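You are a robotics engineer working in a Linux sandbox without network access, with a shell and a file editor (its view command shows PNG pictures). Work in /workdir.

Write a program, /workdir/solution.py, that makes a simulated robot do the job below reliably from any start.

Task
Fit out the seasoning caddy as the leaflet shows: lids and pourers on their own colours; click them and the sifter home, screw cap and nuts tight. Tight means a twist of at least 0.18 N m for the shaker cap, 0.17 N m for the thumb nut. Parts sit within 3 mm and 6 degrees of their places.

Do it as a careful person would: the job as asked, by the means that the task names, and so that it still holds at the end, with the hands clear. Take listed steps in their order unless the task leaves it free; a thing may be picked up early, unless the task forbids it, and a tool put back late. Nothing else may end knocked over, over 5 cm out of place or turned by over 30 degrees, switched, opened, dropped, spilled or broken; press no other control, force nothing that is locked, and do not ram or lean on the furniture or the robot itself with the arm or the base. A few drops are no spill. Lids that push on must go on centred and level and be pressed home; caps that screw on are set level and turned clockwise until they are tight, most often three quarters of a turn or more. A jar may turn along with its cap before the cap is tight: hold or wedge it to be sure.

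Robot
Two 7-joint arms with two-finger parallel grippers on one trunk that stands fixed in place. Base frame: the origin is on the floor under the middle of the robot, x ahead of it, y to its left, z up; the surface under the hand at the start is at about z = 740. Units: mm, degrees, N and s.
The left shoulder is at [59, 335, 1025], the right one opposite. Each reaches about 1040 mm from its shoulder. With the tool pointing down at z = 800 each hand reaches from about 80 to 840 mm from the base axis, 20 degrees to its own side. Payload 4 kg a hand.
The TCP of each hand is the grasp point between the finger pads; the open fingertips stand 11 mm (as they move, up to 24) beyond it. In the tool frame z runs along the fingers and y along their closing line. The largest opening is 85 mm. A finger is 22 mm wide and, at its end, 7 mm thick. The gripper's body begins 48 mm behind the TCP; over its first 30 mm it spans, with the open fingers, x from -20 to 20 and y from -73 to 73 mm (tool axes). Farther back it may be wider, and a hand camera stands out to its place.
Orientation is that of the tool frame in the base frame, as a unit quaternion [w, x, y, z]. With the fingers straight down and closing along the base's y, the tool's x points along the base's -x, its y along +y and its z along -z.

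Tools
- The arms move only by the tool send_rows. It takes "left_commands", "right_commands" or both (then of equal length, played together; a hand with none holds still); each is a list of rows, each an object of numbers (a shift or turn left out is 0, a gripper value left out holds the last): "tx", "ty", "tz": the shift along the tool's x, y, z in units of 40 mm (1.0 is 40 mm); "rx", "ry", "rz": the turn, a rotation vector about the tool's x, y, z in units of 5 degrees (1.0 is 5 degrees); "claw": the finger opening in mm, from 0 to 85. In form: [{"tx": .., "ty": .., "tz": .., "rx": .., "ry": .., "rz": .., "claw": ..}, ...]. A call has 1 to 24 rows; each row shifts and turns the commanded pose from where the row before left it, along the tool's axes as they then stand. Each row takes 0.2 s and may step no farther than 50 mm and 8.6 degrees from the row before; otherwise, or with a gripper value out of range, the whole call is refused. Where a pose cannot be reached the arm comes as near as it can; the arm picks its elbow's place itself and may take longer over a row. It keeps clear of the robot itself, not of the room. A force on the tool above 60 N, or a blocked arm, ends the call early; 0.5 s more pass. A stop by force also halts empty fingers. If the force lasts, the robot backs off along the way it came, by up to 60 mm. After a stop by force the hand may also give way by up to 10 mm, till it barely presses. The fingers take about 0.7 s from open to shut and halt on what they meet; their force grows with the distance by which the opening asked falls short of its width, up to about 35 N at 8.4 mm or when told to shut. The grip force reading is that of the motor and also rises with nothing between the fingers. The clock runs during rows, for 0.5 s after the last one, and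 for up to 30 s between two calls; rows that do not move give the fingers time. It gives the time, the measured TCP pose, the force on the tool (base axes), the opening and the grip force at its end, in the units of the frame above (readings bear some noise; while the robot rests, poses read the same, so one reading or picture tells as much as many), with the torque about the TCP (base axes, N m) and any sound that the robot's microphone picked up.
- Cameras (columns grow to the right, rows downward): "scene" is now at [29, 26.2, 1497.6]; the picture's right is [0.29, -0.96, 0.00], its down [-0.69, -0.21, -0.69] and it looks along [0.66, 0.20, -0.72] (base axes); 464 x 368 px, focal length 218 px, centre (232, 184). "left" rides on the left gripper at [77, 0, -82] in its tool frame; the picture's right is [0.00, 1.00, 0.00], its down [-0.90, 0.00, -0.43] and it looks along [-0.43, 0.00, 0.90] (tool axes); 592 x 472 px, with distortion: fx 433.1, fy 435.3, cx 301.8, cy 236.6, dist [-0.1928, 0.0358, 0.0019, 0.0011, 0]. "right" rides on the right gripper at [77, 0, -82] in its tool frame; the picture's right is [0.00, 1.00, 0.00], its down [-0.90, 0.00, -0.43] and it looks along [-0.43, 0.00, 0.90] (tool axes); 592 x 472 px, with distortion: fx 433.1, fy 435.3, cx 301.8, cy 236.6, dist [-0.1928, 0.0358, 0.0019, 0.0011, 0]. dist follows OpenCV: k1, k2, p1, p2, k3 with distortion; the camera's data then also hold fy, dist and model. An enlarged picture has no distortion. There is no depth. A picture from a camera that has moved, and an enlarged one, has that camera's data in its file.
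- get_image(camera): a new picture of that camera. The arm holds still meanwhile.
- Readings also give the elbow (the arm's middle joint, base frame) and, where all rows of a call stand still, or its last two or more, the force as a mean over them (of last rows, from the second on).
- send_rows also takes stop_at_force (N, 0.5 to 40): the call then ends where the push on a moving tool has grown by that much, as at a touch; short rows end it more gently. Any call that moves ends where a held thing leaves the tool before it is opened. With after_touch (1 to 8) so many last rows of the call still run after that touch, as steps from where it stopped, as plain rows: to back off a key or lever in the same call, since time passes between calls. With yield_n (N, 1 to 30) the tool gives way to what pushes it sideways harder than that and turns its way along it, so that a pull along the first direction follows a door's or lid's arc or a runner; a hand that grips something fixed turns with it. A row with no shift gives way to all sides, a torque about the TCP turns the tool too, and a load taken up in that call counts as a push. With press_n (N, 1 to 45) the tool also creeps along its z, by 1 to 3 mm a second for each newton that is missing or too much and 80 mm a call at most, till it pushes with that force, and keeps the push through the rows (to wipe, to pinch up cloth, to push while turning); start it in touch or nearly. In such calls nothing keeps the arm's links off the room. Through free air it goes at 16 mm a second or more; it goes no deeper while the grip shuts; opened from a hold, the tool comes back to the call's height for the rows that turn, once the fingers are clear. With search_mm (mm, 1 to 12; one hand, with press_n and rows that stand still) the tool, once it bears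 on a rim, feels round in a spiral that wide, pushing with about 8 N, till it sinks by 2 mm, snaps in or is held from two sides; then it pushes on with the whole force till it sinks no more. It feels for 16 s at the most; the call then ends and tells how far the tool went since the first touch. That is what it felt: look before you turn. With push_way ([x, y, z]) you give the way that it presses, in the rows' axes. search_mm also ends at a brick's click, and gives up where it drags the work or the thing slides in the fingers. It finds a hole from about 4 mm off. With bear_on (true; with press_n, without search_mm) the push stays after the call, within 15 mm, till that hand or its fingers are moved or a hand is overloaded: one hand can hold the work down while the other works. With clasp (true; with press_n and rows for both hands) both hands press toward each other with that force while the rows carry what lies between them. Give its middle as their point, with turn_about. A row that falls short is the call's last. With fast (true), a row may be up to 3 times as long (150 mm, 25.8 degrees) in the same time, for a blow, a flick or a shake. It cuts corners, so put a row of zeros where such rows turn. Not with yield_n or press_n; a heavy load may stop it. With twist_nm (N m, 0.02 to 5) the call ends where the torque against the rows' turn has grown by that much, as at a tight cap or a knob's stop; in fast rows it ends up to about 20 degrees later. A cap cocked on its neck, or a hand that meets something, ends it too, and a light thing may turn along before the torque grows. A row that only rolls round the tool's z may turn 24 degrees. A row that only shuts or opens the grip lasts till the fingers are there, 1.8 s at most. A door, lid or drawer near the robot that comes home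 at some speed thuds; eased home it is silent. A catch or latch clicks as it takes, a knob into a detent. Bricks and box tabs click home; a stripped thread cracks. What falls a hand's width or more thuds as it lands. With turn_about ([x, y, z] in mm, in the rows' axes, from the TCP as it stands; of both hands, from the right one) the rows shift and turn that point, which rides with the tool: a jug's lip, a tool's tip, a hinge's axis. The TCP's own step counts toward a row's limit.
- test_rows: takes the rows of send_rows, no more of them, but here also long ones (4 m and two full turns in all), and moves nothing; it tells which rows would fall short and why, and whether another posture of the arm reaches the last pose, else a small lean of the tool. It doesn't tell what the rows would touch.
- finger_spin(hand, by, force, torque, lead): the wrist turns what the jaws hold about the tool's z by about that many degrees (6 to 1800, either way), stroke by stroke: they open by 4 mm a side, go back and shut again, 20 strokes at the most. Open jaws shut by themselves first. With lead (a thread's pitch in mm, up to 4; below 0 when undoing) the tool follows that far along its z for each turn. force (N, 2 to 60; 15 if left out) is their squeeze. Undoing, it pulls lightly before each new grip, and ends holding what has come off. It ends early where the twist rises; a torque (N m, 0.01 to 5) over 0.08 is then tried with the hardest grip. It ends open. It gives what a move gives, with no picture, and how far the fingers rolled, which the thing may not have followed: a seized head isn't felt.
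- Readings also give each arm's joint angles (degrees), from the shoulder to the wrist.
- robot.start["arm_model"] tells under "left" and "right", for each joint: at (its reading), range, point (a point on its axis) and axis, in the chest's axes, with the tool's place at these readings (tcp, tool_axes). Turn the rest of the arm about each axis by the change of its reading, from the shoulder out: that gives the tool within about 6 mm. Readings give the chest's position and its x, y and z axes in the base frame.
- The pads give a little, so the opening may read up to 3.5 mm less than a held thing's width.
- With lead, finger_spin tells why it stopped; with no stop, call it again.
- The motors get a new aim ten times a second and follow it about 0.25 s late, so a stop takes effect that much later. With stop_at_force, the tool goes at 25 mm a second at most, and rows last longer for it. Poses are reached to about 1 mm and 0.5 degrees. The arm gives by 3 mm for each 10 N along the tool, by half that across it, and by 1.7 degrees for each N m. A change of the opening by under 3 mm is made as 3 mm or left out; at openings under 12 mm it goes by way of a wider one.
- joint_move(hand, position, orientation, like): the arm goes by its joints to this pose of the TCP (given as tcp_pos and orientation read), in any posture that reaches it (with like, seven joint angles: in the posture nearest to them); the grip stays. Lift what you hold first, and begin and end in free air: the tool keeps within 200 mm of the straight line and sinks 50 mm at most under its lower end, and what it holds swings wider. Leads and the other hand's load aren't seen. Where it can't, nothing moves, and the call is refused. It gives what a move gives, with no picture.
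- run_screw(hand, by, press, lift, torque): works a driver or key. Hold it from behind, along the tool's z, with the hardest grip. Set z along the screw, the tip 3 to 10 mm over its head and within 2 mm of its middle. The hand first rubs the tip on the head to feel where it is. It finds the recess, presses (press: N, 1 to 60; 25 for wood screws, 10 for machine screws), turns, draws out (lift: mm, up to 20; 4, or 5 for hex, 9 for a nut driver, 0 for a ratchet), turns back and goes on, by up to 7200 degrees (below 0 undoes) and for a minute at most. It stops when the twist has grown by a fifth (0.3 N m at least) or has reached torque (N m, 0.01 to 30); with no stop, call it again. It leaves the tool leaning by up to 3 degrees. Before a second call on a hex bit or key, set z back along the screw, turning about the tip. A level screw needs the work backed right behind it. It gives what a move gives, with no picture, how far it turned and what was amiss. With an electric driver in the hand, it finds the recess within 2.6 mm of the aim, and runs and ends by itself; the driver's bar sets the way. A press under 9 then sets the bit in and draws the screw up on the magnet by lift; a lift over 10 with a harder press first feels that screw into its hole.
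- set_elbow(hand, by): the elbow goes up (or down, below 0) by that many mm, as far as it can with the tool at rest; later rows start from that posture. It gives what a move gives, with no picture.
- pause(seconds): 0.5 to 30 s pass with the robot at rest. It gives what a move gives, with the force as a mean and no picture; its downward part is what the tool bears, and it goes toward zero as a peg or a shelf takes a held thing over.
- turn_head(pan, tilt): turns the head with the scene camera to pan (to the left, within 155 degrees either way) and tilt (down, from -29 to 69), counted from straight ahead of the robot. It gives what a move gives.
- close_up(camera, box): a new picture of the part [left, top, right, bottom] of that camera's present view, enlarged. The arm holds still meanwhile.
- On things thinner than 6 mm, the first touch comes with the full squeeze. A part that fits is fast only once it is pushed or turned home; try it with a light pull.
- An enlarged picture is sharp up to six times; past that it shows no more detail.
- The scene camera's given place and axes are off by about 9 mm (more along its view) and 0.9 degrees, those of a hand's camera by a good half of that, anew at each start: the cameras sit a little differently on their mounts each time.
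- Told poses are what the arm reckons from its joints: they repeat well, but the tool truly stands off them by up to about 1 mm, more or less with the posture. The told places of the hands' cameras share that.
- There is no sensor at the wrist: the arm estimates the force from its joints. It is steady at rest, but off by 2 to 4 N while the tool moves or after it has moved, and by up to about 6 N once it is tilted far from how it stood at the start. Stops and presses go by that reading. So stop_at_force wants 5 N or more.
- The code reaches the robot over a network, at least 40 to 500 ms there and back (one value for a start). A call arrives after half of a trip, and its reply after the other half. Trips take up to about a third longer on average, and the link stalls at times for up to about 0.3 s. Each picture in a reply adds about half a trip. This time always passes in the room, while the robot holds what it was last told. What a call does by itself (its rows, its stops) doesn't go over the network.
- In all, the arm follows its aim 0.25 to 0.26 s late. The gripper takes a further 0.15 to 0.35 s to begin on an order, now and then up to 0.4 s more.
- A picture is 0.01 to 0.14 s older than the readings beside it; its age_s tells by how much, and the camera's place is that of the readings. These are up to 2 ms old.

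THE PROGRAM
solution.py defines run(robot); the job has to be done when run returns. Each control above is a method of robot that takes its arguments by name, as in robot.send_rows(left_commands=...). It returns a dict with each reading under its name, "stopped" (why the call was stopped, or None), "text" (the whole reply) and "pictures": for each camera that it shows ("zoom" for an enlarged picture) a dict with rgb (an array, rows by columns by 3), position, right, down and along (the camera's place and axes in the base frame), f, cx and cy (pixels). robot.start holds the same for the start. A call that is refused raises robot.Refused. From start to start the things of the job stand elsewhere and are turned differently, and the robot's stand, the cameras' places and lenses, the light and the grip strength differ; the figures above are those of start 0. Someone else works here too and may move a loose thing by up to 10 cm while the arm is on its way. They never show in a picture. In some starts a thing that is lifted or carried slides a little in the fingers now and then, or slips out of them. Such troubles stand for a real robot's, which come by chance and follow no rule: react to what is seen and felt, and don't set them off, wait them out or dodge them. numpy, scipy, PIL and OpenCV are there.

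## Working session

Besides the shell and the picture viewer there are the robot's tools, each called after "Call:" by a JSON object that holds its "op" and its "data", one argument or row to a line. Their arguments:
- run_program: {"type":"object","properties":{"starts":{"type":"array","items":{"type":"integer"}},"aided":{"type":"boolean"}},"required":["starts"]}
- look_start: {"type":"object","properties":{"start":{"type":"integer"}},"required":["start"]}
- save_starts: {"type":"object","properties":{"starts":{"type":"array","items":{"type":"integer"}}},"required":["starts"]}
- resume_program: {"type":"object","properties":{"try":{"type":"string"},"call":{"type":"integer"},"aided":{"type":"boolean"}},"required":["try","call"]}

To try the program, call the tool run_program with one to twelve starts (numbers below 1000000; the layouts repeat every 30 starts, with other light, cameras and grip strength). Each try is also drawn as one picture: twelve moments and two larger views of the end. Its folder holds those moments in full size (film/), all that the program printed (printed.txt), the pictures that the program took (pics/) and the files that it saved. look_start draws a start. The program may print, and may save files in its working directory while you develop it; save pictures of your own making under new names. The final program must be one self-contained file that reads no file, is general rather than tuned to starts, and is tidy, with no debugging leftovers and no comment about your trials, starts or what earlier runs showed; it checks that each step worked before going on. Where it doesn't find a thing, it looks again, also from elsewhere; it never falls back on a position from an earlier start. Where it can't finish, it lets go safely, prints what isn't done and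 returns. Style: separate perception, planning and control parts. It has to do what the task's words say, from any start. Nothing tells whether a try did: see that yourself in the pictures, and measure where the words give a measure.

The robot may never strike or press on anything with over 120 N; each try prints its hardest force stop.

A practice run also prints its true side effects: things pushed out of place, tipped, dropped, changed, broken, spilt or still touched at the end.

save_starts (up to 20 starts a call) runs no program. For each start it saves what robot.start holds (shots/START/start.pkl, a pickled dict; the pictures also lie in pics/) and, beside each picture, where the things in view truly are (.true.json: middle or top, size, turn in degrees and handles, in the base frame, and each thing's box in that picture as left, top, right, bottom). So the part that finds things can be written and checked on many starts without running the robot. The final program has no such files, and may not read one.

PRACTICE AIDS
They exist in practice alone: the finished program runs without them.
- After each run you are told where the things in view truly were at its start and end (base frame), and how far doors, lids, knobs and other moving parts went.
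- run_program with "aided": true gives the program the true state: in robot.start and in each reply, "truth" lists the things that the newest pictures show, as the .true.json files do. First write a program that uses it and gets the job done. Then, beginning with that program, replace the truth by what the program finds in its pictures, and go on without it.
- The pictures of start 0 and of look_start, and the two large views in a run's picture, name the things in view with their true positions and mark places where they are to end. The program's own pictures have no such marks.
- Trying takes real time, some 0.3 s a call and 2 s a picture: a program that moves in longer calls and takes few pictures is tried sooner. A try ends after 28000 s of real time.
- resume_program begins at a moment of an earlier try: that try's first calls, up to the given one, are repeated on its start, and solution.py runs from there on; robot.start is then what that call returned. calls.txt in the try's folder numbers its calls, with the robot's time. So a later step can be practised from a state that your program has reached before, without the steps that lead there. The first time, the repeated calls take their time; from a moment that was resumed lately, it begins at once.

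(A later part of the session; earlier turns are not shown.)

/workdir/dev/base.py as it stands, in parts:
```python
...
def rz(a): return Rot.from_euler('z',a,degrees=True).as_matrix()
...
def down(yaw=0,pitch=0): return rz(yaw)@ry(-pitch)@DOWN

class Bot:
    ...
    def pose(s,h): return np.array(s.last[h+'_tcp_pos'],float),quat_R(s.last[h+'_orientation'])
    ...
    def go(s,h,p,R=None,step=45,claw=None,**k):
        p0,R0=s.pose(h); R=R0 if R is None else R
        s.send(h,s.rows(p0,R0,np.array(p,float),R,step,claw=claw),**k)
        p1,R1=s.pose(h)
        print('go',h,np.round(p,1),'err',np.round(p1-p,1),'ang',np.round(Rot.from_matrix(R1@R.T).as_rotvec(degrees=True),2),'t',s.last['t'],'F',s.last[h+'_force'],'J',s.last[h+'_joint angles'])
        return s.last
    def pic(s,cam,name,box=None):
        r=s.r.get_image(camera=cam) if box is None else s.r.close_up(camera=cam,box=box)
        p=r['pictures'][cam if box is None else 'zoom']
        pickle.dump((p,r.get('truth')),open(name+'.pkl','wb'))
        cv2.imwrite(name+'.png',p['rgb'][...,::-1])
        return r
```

Call:
{"op": "run_program", "data": {
  "starts": [0],
  "aided": true
}}

```text
start 0: the program ran to its end; ended at 8 s after 10 calls; force stops 0; side effects: none; picture: runs/003_start0/film.png
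truly, at the start (base frame, mm): caddy tray middle [569.0, 213.0, 764.0], turned -77.0 degrees; long divider middle [667.0, 448.0, 767.0], turned -10.0 degrees; short divider middle [674.0, 489.0, 767.0], turned -10.0 degrees; short divider middle [681.0, 530.0, 767.0], turned -10.0 degrees; salt pot middle [760.0, -166.0, 772.0], turned -76.0 degrees; sugar pot middle [672.0, -22.0, 772.0], turned -107.0 degrees; pepper pot middle [667.0, -162.0, 772.0], turned -92.0 degrees; soy cruet middle [894.0, -70.0, 785.0], turned -65.0 degrees; vinegar cruet middle [792.0, -46.0, 785.0], turned -69.0 degrees; chilli shaker middle [855.0, -211.0, 780.0], turned -56.0 degrees; carrying handle middle [770.0, 208.0, 801.0], turned -92.0 degrees; pot lid middle [589.0, -120.0, 753.0], turned -82.0 degrees; pot lid middle [609.0, -255.0, 753.0], turned -69.0 degrees; pot lid middle [590.0, -25.0, 753.0], turned -85.0 degrees; pourer middle [529.0, -40.0, 755.0], turned -84.0 degrees; pourer middle [455.0, -93.0, 755.0], turned -104.0 degrees
truly, at the end (base frame, mm): caddy tray middle [569.0, 213.0, 764.0], turned -77.0 degrees; long divider middle [667.0, 448.0, 767.0], turned -10.0 degrees; short divider middle [674.0, 489.0, 767.0], turned -10.0 degrees; short divider middle [681.0, 530.0, 767.0], turned -10.0 degrees; salt pot middle [760.0, -166.0, 772.0], turned -76.0 degrees; sugar pot middle [672.0, -22.0, 772.0], turned -107.0 degrees; pepper pot middle [667.0, -162.0, 772.0], turned -92.0 degrees; soy cruet middle [894.0, -70.0, 785.0], turned -65.0 degrees; vinegar cruet middle [792.0, -46.0, 785.0], turned -69.0 degrees; chilli shaker middle [855.0, -211.0, 780.0], turned -56.0 degrees; carrying handle middle [770.0, 208.0, 801.0], turned -92.0 degrees; pot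 lid middle [589.0, -120.0, 753.0], turned -82.0 degrees; pot lid middle [609.0, -255.0, 753.0], turned -69.0 degrees; pot lid middle [590.0, -25.0, 753.0], turned -85.0 degrees; pourer middle [529.0, -40.0, 755.0], turned -84.0 degrees; pourer middle [455.0, -93.0, 755.0], turned -104.0 degrees
3.0], 'size': [56.0, 56.0, 26.0], 'yaw': -82.0, 'tilt': 0, 'foot_top_z': [740.0, 765.0]}, {'name': 'pot lid', 'centre': [609.0, -255.0, 753.0], 'size': [56.0, 56.0, 26.0], 'yaw': -69.0, 'tilt': 0, 'foot_top_z': [740.0, 765.0]}, {'name': 'pot lid', 'centre': [590.0, -25.0, 753.0], 'size': [56.0, 56.0, 26.0], 'yaw': -85.0, 'tilt': 0, 'foot_top_z': [740.0, 765.0]}, {'name': 'pourer', 'centre': [529.0, -40.0, 755.0], 'size': [26.0, 26.0, 30.0], 'yaw': -84.0, 'tilt': 0, 'foot_top_z': [740.0, 770.0]}, {'name': 'pourer', 'centre': [455.0, -93.0, 755.0], 'size': [26.0, 26.0, 30.0], 'yaw': -104.0, 'tilt': 0, 'foot_top_z': [740.0, 770.0]}]
go left [ 560  520 1050] err [ 0.7 -1.5  0.9] ang [0.   0.11 0.  ] t 3.0 F [-1.2, 0.9, 1.5] J [-47.3, 44.3, -64.2, 60.8, 39.1, 94.9, 175.3]
dict_keys(['stopped', 'text', 't', 'left_tcp_pos', 'left_orientation', 'left_force', 'left_moment', 'left_opening', 'left_grip_force', 'left_joint angles', 'left_elbow', 'right_tcp_pos', 'right_orientation', 'right_force', 'right_moment', 'right_opening', 'right_grip_force', 'right_joint angles', 'right_elbow', "left joints allow a turn about the tool's z of", 'chest position', 'chest axes', 'head pan, tilt', 'truth', 'pictures']) dict_keys([])
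t: 3.0
left_tcp_pos: [560.7, 518.5, 1050.9]
left_orientation: [-0.001, 0.0, 1.0, 0.0]
left_force: [-1.2, 0.9, 1.5]
left_moment: [-0.25, 0.14, -0.07]
left_opening: 85.2
left_grip_force: 0.0
left_joint angles: [-47.3, 44.3, -64.2, 60.8, 39.1, 94.9, 175.3]
left_elbow: [250.0, 549.1, 1330.0]
right_tcp_pos: [527.6, -338.8, 1002.2]
right_orientation: [0.001, 0.0, 1.0, 0.0]
right_force: [0.1, 0.3, -0.3]
right_moment: [-0.05, 0.0, -0.09]
right_opening: 85.2
right_grip_force: 0.1
right_joint angles: [-38.2, 39.3, -67.7, 83.2, 36.4, 81.5, 150.0]
right_elbow: [259.8, -498.7, 1354.1]
left joints allow a turn about the tool's z of: [0.0, -360.0]
chest position: [-0.2, -0.2, 1024.9]
chest axes: [[1.0, 0.0, 0.0], [0.0, 1.0, 0.0], [0.0, 0.0, 1.0]]
head pan, tilt: [17.1, 46.4]
dict_keys(['stopped', 'text', 'taken', 'truth', 'pictures'])
taken
4.09 times; it has an f, cx and cy of its own
{'position': array([  29.1,   26.2, 1497.6]), 'right': array([ 0.2935, -0.956 ,  0.    ]), 'down': array([-0.6926, -0.2126, -0.6893]), 'along': array([ 0.6589,  0.2023, -0.7245]), 'f': 891.3, 'cx': 178.8, 'cy': 404.8, 'age_s': 0.028} (368, 464, 3)
go left [ 650  230 1000] err [-0.9  2.4 -0.7] ang [0.18 0.12 0.19] t 6.8 F [-1.2, 0.4, 0.2] J [-11.5, 24.7, -35.2, 104.0, 61.2, 28.2, 114.6]
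```

```bash
cd /workdir; ls -R runs/003_start0; head -c 1500 runs/003_start0/printed.txt; cat runs/003_start0/calls.txt
```

```text
runs/003_start0:
calls.txt
film
film.png
l0.pkl
l0.png
l1.pkl
l1.png
l1_0.pkl
l1_0.png
l1_1.pkl
l1_1.png
l1_2.pkl
l1_2.png
l1_3.pkl
l1_3.png
pics
printed.txt
s0.pkl
s0.png
s1.pkl
s1.png
solution.py

runs/003_start0/film:
00_0s.png
01_0s.png
02_0s.png
03_3s.png
04_3s.png
05_3s.png
06_3s.png
07_3s.png
08_3s.png
09_8s.png
10_8s.png
11_8s.png

runs/003_start0/pics:
000_left.json
000_left.png
000_right.json
000_right.png
000_scene.json
000_scene.png
002_scene.json
002_scene.png
003_zoom.json
003_zoom.png
004_left.json
004_left.png
006_left.json
006_left.png
007_zoom.json
007_zoom.png
008_zoom.json
008_zoom.png
009_zoom.json
009_zoom.png
010_zoom.json
010_zoom.png
/workdir/runs/003_start0 True
dict_keys(['stopped', 'text', 't', 'left_tcp_pos', 'left_orientation', 'left_force', 'left_moment', 'left_opening', 'left_grip_force', 'left_joint angles', 'left_elbow', 'right_tcp_pos', 'right_orientation', 'right_force', 'right_moment', 'right_opening', 'right_grip_force', 'right_joint angles', 'right_elbow', 'chest position', 'chest axes', 'head pan, tilt', 'truth', 'pictures', 'arm_model'])
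[{'name': 'caddy tray', 'centre': [569.0, 213.0, 764.0], 'size': [332.0, 158.0, 48.0], 'yaw': -77.0, 'tilt': 0, 'foot_top_z': [740.0, 788.0]}, {'name': 'long divider', 'centre': [667.0, 448.0, 767.0], 'size': [209.0, 6.0, 42.0], 'yaw': -10.0, 'tilt': 0, 'foot_top_z': [746.0, 788.0]}, {'name': 'short divider', 'centre': [674.0, 489.0, 767.0], 'size': [139.0, 6.0, 42.0], 'yaw': -10.0, 'tilt': 0, 'foot_top_z': [746.0, 788.0]}, {'name': 'short divider', 'centre': [681.0, 530.0, 767.0], 'size': [139.0, 6.0, 42.0], 'yaw': -10.0, 'tilt': 0, 'foot_top_z': [746.0, 788.0]}, {'name': 'salt pot', 'centre': [760.0, -166.0, 772.0], 'size': [56.0, 56.0, 64.0], 'yaw': -76.0, 'tilt': 0, 'foot_top_z': [740.0, 804.0]}, {'name': 'sugar pot', 'centre': [672.0, -22.0, 772.0], 'size': [56.0, 56.0, 64.0], 'yaw': -107.0, 'tilt': 0, 'foot_top_z': [740.0, 804.0]}, {'name': 'pepper pot', 'centre': [667.0, -162.0, 772.0], 'size': [56.0, 56.0, 64.0], 'yaw': -92.0, 'tilt': 0, 'foot_top_z': [740.0, 804.0]}, {'name': 'soy cruet', 'centre': [894.0, -70.0, 785.0], 'size': [54.0, 54.0, 90.0]1 3.0 s send_rows
2 3.2 s get_image
3 3.4 s close_up
4 3.7 s get_image
5 6.8 s send_rows
6 7.0 s get_image
7 7.2 s close_up
8 7.5 s close_up
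9 7.8 s close_up
10 8.1 s close_up
```

View /workdir/runs/003_start0/film.png

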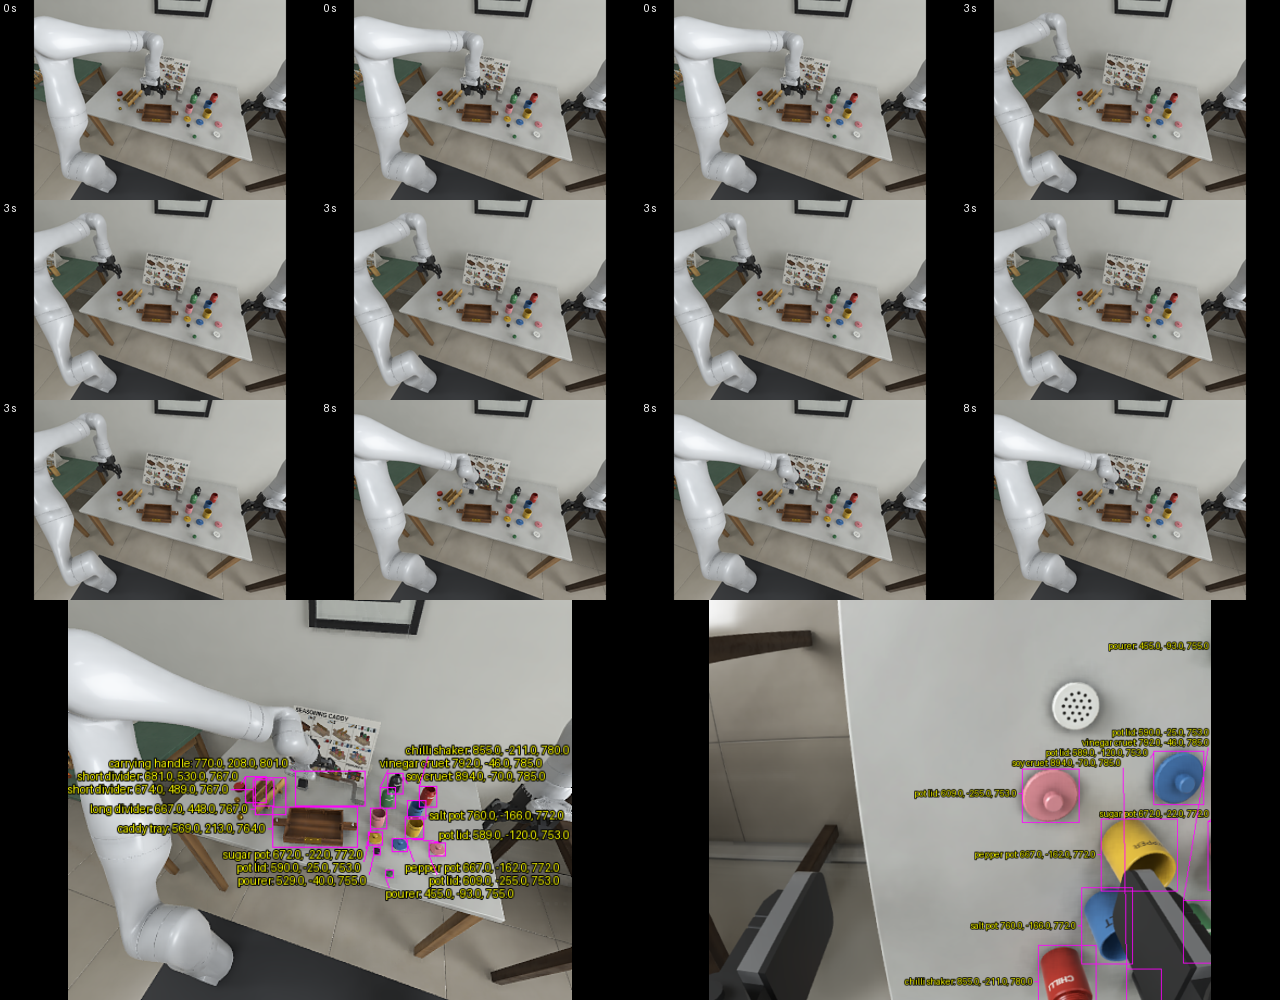

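```bash
cd /workdir; python3 -c "
import cv2,numpy as np
R='runs/003_start0/'
a=cv2.imread(R+'l1.png')[::-1,::-1]; s=cv2.imread(R+'s1.png')
s=cv2.resize(s,(592,472))
cv2.imwrite('tmp/a.png',np.hstack([a,s,cv2.imread(R+'l0.png')[::-1,::-1]]))
z=[cv2.imread(R+'l1_%d.png'%i)[::-1,::-1] for i in range(4)]
cv2.imwrite('tmp/b.png',np.vstack([np.hstack([z[3],z[2]]),np.hstack([z[1],z[0]])]))
"
```

```text
(no output)
```

View /workdir/tmp/a.png

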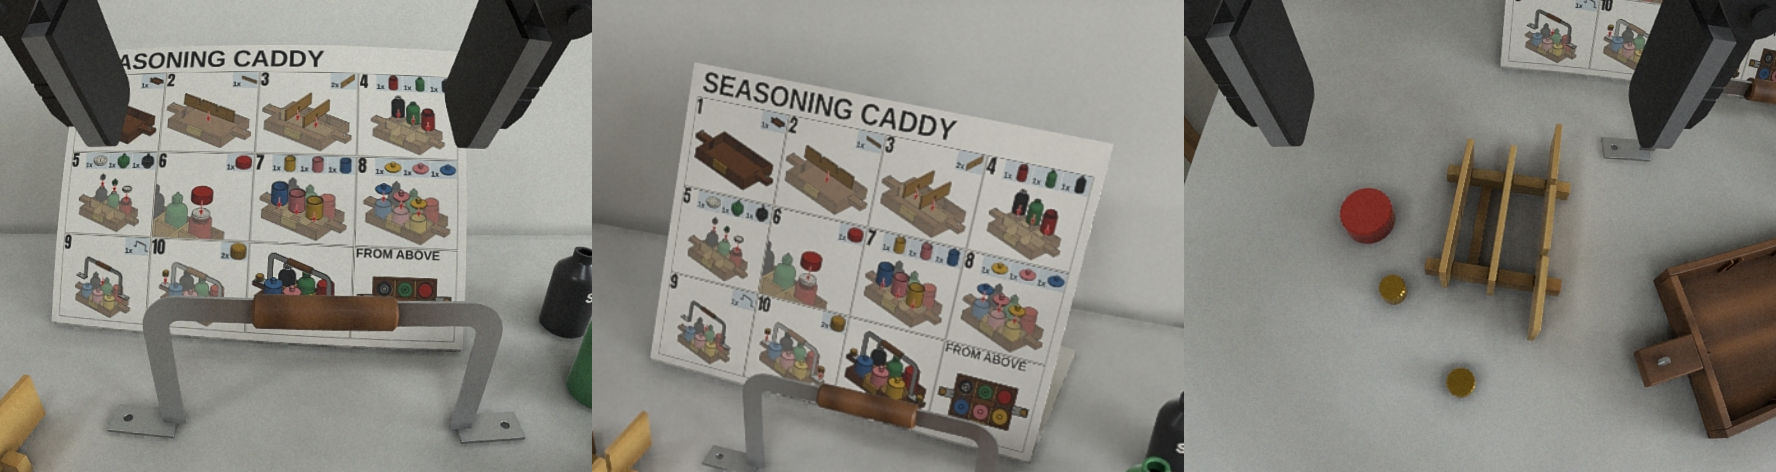

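View /workdir/tmp/b.png

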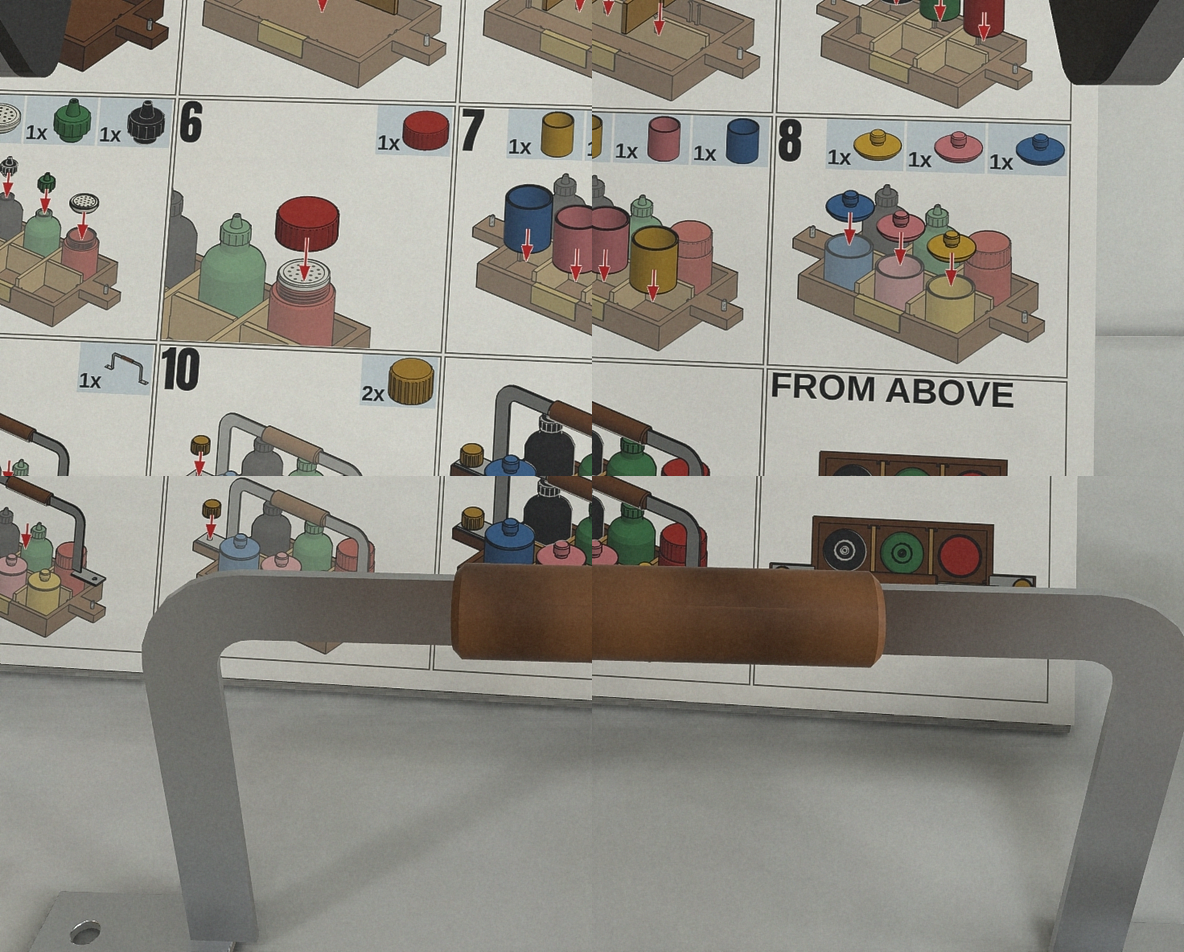

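```bash
cd /workdir; cat >> dev/base.py <<'E'
    def look(s,h,target,dist,yaw=0,pitch=0,**k):
        R=down(yaw,pitch)
        along=R@np.array([-0.43,0,0.903]); cam=np.array(target,float)-along*dist
        return s.go(h,cam-R@np.array([77,0,-82.]),R,**k)
    def zoom(s,h,name,pt,size):
        p,R=s.pose(h); cam=p+R@np.array([77,0,-82.])
        Rc=np.array([[0,1,0],[-0.903,0,-0.43],[-0.43,0,0.903]])@R.T
        q=Rc@(np.array(pt,float)-cam); x,y=q[0]/q[2],q[1]/q[2]
        r2=x*x+y*y; k=1-0.1928*r2+0.0358*r2*r2
        u,v=433.1*x*k+301.8,435.3*y*k+236.6
        w=max(433*size/q[2]/2,592/12); hh=w*472/592
        u=np.clip(u,w,592-w); v=np.clip(v,hh,472-hh)
        return s.pic(h,name,[float(u-w),float(v-hh),float(u+w),float(v+hh)])
E
cat > dev/e2.py <<'E'
def run(robot):
    b=Bot(robot)
    t0=time.time()
    b.look('left',[960,215,850],330,0,20)
    b.pic('left','leaf')
    for i,bx in enumerate([[130,110,310,254],[290,110,470,254],[130,230,310,374],[290,230,470,374]]):
        b.pic('left','leaf_%d'%i,bx)
    T=np.array([569,213,770.]); u=rz(-77)[:,0]; v=rz(-77)[:,1]
    for k,yaw in enumerate([13,103,193]):
        b.look('left',T,300,yaw,0); b.pic('left','tray%d'%k)
        b.zoom('left','tray%d_a'%k,T+u*120,130)
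        b.zoom('left','tray%d_b'%k,T-u*120,130)
        b.zoom('left','tray%d_c'%k,T+v*70,130)
        b.zoom('left','tray%d_d'%k,T-v*70,130)
    D=np.array([670,480,767.])
    for k,(yaw,pitch) in enumerate([(170,0),(80,20),(-10,0)]):
        b.look('left',D,330,yaw,pitch); b.pic('left','div%d'%k)
        b.zoom('left','div%d_a'%k,D+[60,0,0],140)
        b.zoom('left','div%d_b'%k,D-[60,0,0],140)
    print(time.time()-t0)
    for k,(nm,P) in enumerate([('pour',[529,-40,755]),('lid',[589,-120,753]),('pot',[667,-162,775]),('cruet',[792,-46,800]),('shaker',[855,-211,790]),('sift',[515,-290,745])]):
        b.look('right',P,300,0,35); b.zoom('right',nm+'0',P,110 if nm in('pot','cruet','shaker') else 70)
        b.look('right',P,300,0,-10); b.zoom('right',nm+'1',P,110 if nm in('pot','cruet','shaker') else 70)
    print(time.time()-t0)
E
cat dev/base.py dev/e2.py > solution.py
```

```text
(no output)
```

Call:
{"op": "run_program", "data": {
  "starts": [0]
}}

```text
start 0: the program ran to its end; ended at 69 s after 60 calls; force stops 0; side effects: none; picture: runs/004_start0/film.png
truly, at the start (base frame, mm): caddy tray middle [569.0, 213.0, 764.0], turned -77.0 degrees; long divider middle [667.0, 448.0, 767.0], turned -10.0 degrees; short divider middle [674.0, 489.0, 767.0], turned -10.0 degrees; short divider middle [681.0, 530.0, 767.0], turned -10.0 degrees; salt pot middle [760.0, -166.0, 772.0], turned -76.0 degrees; sugar pot middle [672.0, -22.0, 772.0], turned -107.0 degrees; pepper pot middle [667.0, -162.0, 772.0], turned -92.0 degrees; soy cruet middle [894.0, -70.0, 785.0], turned -65.0 degrees; vinegar cruet middle [792.0, -46.0, 785.0], turned -69.0 degrees; chilli shaker middle [855.0, -211.0, 780.0], turned -56.0 degrees; carrying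 handle middle [770.0, 208.0, 801.0], turned -92.0 degrees; pot lid middle [589.0, -120.0, 753.0], turned -82.0 degrees; pot lid middle [609.0, -255.0, 753.0], turned -69.0 degrees; pot lid middle [590.0, -25.0, 753.0], turned -85.0 degrees; pourer middle [529.0, -40.0, 755.0], turned -84.0 degrees; pourer middle [455.0, -93.0, 755.0], turned -104.0 degrees
truly, at the end (base frame, mm): caddy tray middle [569.0, 213.0, 764.0], turned -77.0 degrees; long divider middle [667.0, 448.0, 767.0], turned -10.0 degrees; short divider middle [674.0, 489.0, 767.0], turned -10.0 degrees; short divider middle [681.0, 530.0, 767.0], turned -10.0 degrees; salt pot middle [760.0, -166.0, 772.0], turned -76.0 degrees; sugar pot middle [672.0, -22.0, 772.0], turned -107.0 degrees; pepper pot middle [667.0, -162.0, 772.0], turned -92.0 degrees; soy cruet middle [894.0, -70.0, 785.0], turned -65.0 degrees; vinegar cruet middle [792.0, -46.0, 785.0], turned -69.0 degrees; chilli shaker middle [855.0, -211.0, 780.0], turned -56.0 degrees; carrying handle middle [770.0, 208.0, 801.0], turned -92.0 degrees; pot lid middle [589.0, -120.0, 753.0], turned -82.0 degrees; pot lid middle [609.0, -255.0, 753.0], turned -69.0 degrees; pot lid middle [590.0, -25.0, 753.0], turned -85.0 degrees; pourer middle [529.0, -40.0, 755.0], turned -84.0 degrees; pourer middle [455.0, -93.0, 755.0], turned -104.0 degrees
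.5] ang [0.05 0.25 0.07] t 12.8 F [-0.2, 1.1, 1.5] J [12.3, 36.9, -10.1, 71.1, 6.3, 72.9, 54.6]
go left [619.7 224.7 958.9] err [0.2 0.9 0.1] ang [-0.21 -0.14  0.21] t 17.5 F [-0.4, 0.1, 1.3] J [16.0, 39.1, 11.1, 66.4, -7.4, 74.9, -18.6]
go left [733.9 468.7 983. ] err [-1.8 -0.8 -0.1] ang [ 0.09 -0.24 -0.33] t 23.4 F [0.9, 1.1, 2.1] J [-12.0, 68.7, -39.9, 1.8, 39.5, 109.6, 21.0]
go left [646.6 347.2 947.8] err [ 2.2 -0.1  1.7] ang [0.37 0.13 0.23] t 27.3 F [0.1, 1.1, 2.1] J [-12.0, 49.6, -46.7, 65.5, 53.4, 86.0, 66.6]
go left [606.1 491.3 983. ] err [-0.3  0.3 -0.7] ang [-0.57  0.05 -0.33] t 31.2 F [0.1, 0.7, 2.8] J [-43.6, 56.3, -74.6, 61.2, 52.9, 94.2, 175.9]
41.5916428565979
go right [378.1 -40.  879.9] err [ 0.1  0.8 -0. ] ang [ 0.07 -0.17 -0.22] t 34.9 F [-1.0, 0.6, 1.4] J [48.1, 26.0, -20.9, 126.6, 76.7, 42.1, 47.9]
go right [510.6 -40.  950.1] err [ 0.4  0.3 -0.2] ang [0.03 0.33 0.34] t 37.7 F [-0.5, 1.2, -0.2] J [8.3, 51.0, -51.6, 62.3, 29.9, 88.5, 128.3]
go right [ 438.1 -120.   877.9] err [-0.5  0.6  0.1] ang [ 0.07 -0.02  0.14] t 40.4 F [-0.4, 0.2, 0.7] J [19.9, 26.1, -34.0, 132.0, 92.4, 39.2, 48.9]
go right [ 570.6 -120.   948.1] err [ 0.  -0.8 -0.3] ang [ 0.22 -0.02 -0.13] t 43.4 F [-0.1, 1.2, 0.3] J [-1.4, 55.8, -58.9, 57.3, 38.0, 93.7, 135.0]
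go right [ 516.1 -162.   899.9] err [-0.2 -0.1  0.6] ang [-0.4  -0.06 -0.25] t 46.1 F [-0.9, 0.0, 0.1] J [5.5, 25.6, -33.8, 124.3, 88.1, 32.4, 68.8]
go right [ 648.6 -162.   970.1] err [0.2 0.  0.2] ang [0.25 0.1  0.21] t 49.3 F [0.7, 0.4, 1.3] J [5.3, 61.0, -45.3, 29.3, 34.0, 106.0, 153.5]
go right [641.1 -46.  924.9] err [ 0.2 -0.4 -0.8] ang [-0.22 -0.02 -0.07] t 51.7 F [-0.8, 2.2, 0.5] J [16.0, 39.6, -31.2, 91.0, 67.0, 43.1, 96.2]
go right [773.6 -46.  995.1] err [-48.9  -0.1 -25.6] ang [  0.22 -16.54  -0.13] t 54.3 F [0.0, -0.1, -0.5] J [23.3, 69.7, -45.2, 3.2, 47.1, 102.0, 154.9]
go right [ 704.1 -211.   914.9] err [ 0.5 -0.9  1.1] ang [-0.11 -0.17 -0.03] t 57.6 F [-0.9, -0.1, 0.8] J [-10.8, 42.0, -41.2, 94.0, 72.9, 35.8, 109.2]
go right [ 836.6 -211.   985.1] err [-52.5  -0.5 -27.2] ang [  0.24 -17.34   0.09] t 60.2 F [-0.9, 1.1, -0.2] J [9.2, 71.1, -50.7, 2.1, 51.3, 100.2, 169.4]
go right [ 364.1 -290.   869.9] err [53.2 10.3  9.9] ang [-0.29  3.57  0.15] t 66.5 F [-1.7, 0.4, 0.3] J [-41.9, 42.9, -85.8, 144.9, 98.6, 58.1, 67.1]
go right [ 496.6 -290.   940.1] err [-0.1 -0.4  1. ] ang [ 0.09 -0.02 -0.24] t 68.9 F [-0.1, 1.3, -0.4] J [-33.3, 58.2, -84.6, 85.2, 50.2, 94.3, 129.8]
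74.24164199829102
```

```bash
cd /workdir; cat > dev/sheet.py <<'E'
import sys,cv2,numpy as np
# sheet.py out cols [flip] files...
out=sys.argv[1]; cols=int(sys.argv[2]); fs=sys.argv[3:]
flip=fs[0]=='flip'
if flip: fs=fs[1:]
ims=[]
for f in fs:
    a=cv2.imread(f)
    if a is None: print('missing',f); continue
    if flip: a=a[::-1,::-1].copy()
    a=cv2.resize(a,(592,472)) if a.shape[:2]!=(472,592) else a
    cv2.putText(a,f.split('/')[-1],(4,16),0,0.5,(0,255,255),1)
    ims.append(a)
while len(ims)%cols: ims.append(np.zeros_like(ims[0]))
cv2.imwrite(out,np.vstack([np.hstack(ims[i:i+cols]) for i in range(0,len(ims),cols)]))
E
R=$(ls -d runs/*|tail -1); echo $R; python3 dev/sheet.py tmp/a.png 2 flip $R/leaf_{3,2,1,0}.png;  python3 dev/sheet.py tmp/b.png 3 flip $R/tray0{,_a,_b,_c,_d}.png $R/tray1{,_a,_b,_c}.png
```

```text
runs/004_start0
```

View /workdir/tmp/a.png

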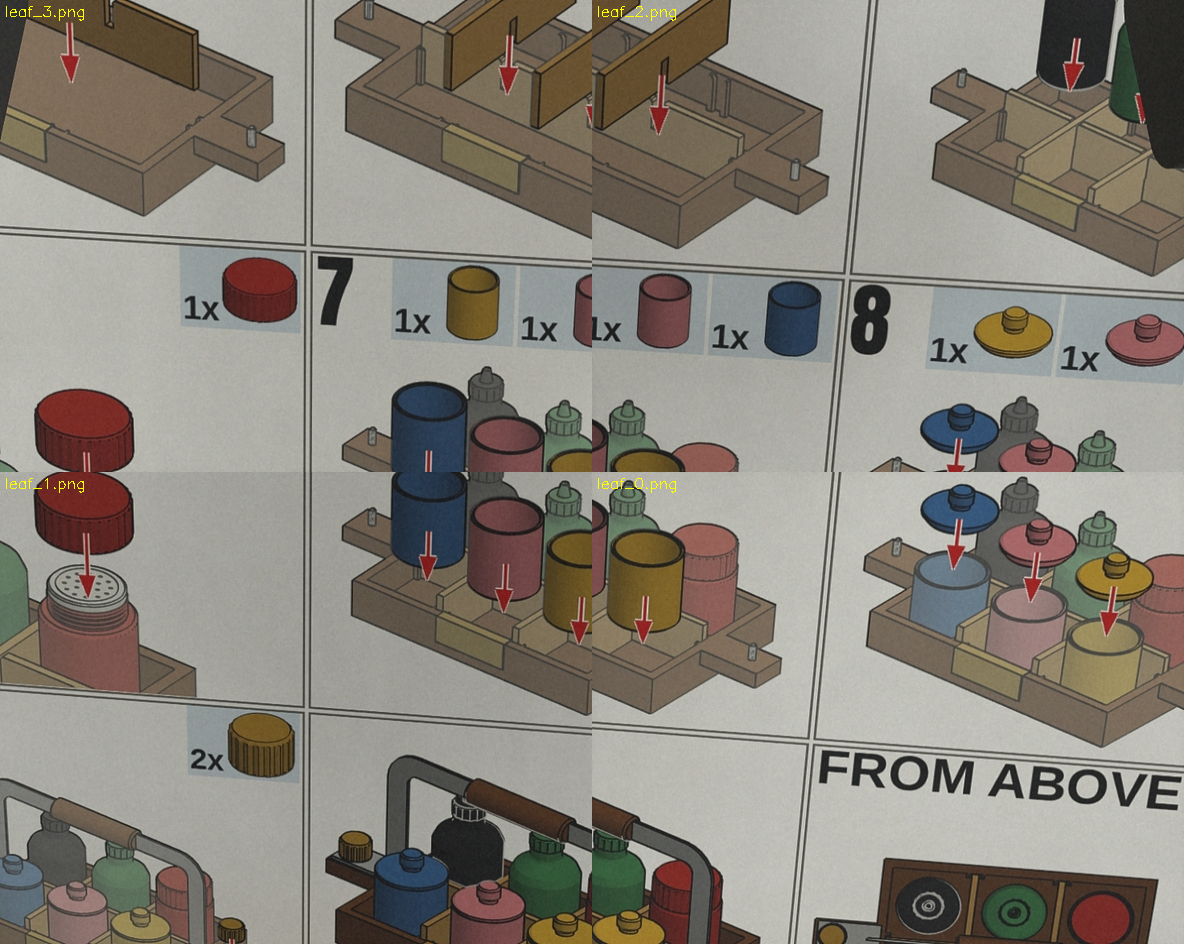

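View /workdir/tmp/b.png

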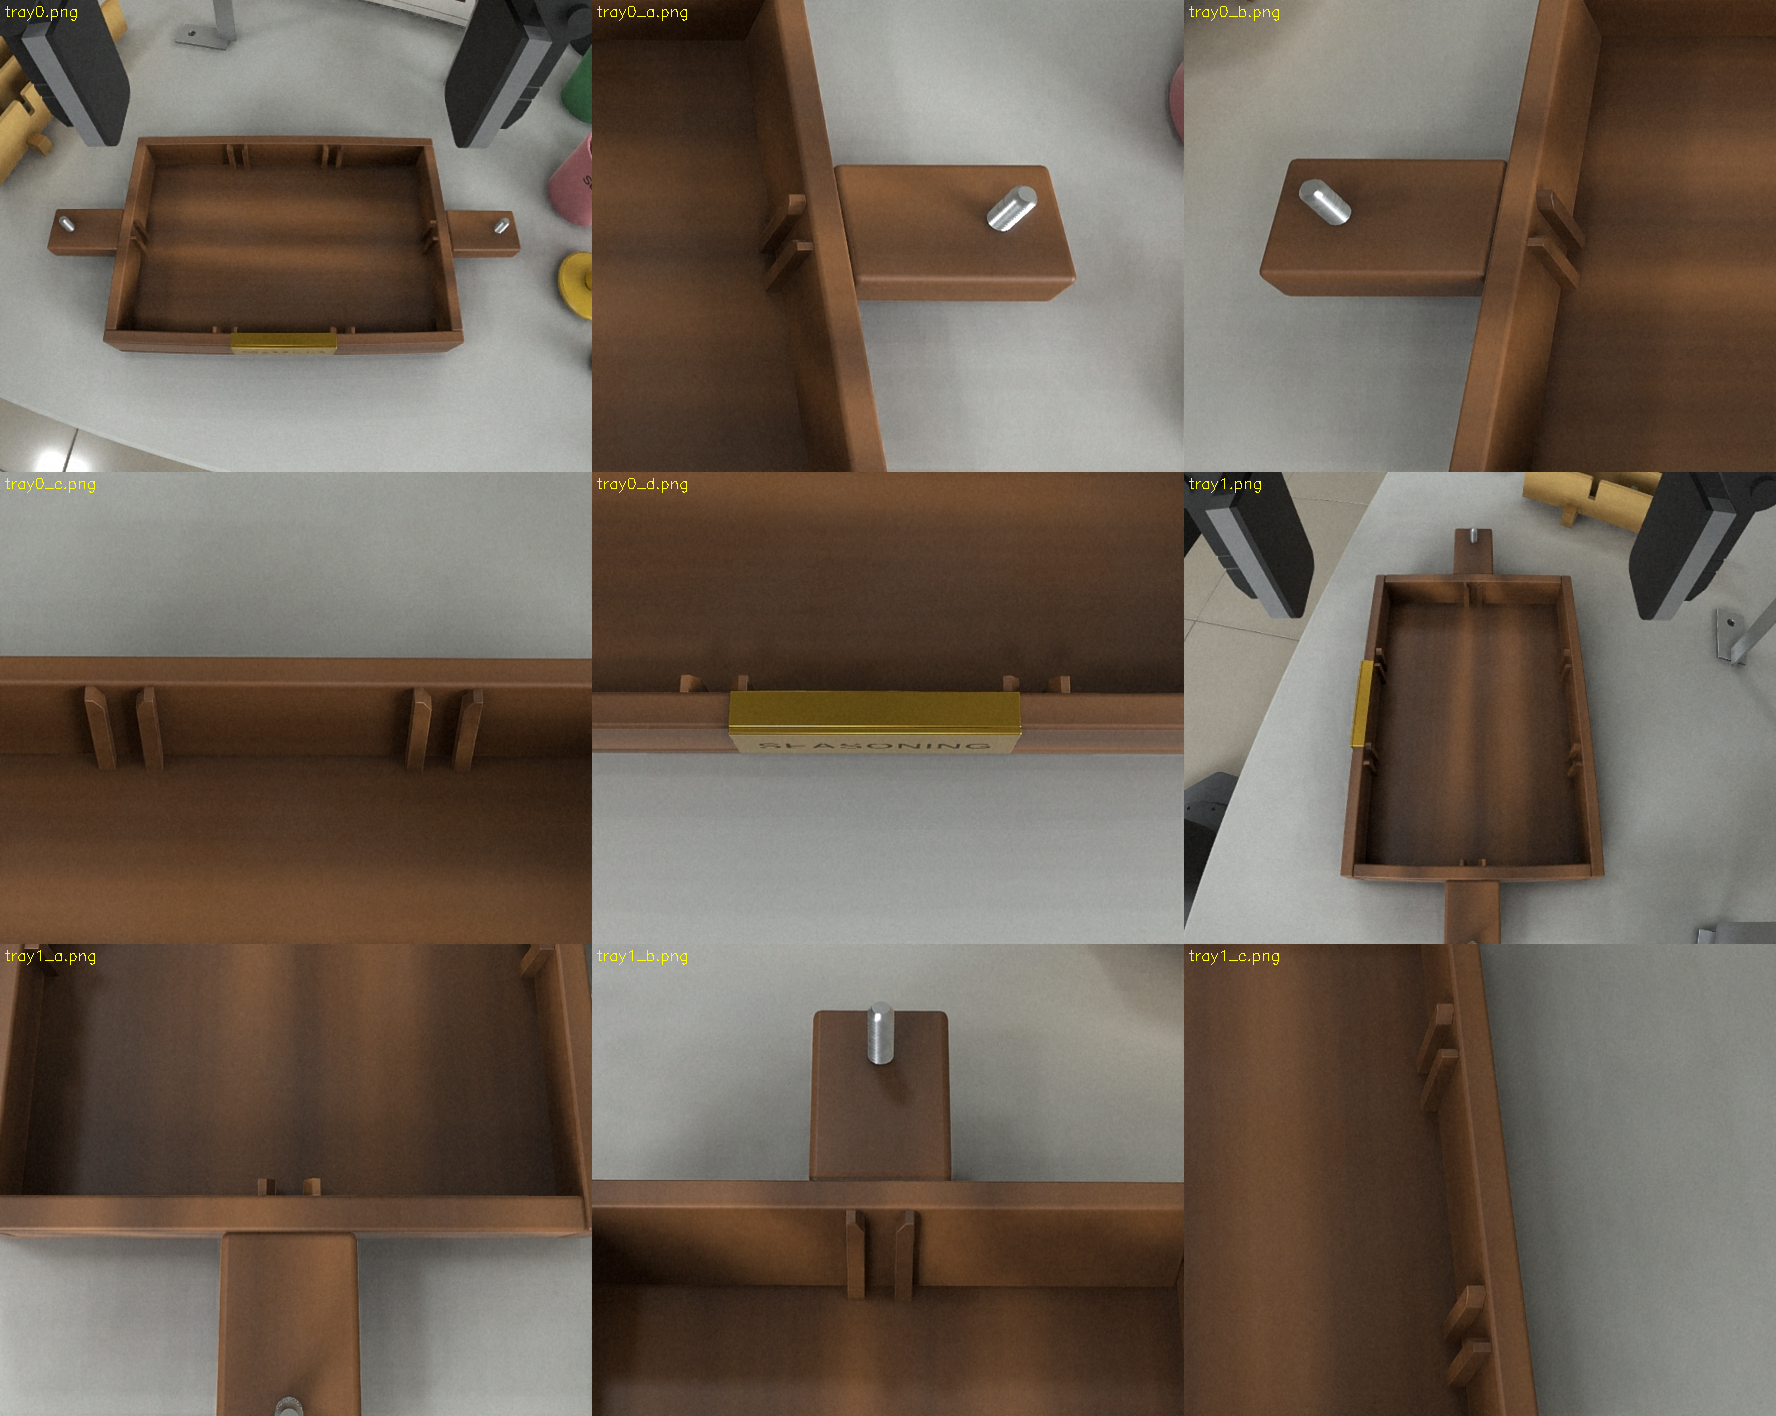

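```bash
cd /workdir; R=runs/004_start0; python3 dev/sheet.py tmp/a.png 3 flip $R/div{0,1,2}{,_a,_b}.png;  python3 dev/sheet.py tmp/b.png 3 flip $R/{pour,lid,pot,cruet,shaker,sift}0.png $R/{cruet,shaker,pour}1.png
```

```text
(no output)
```

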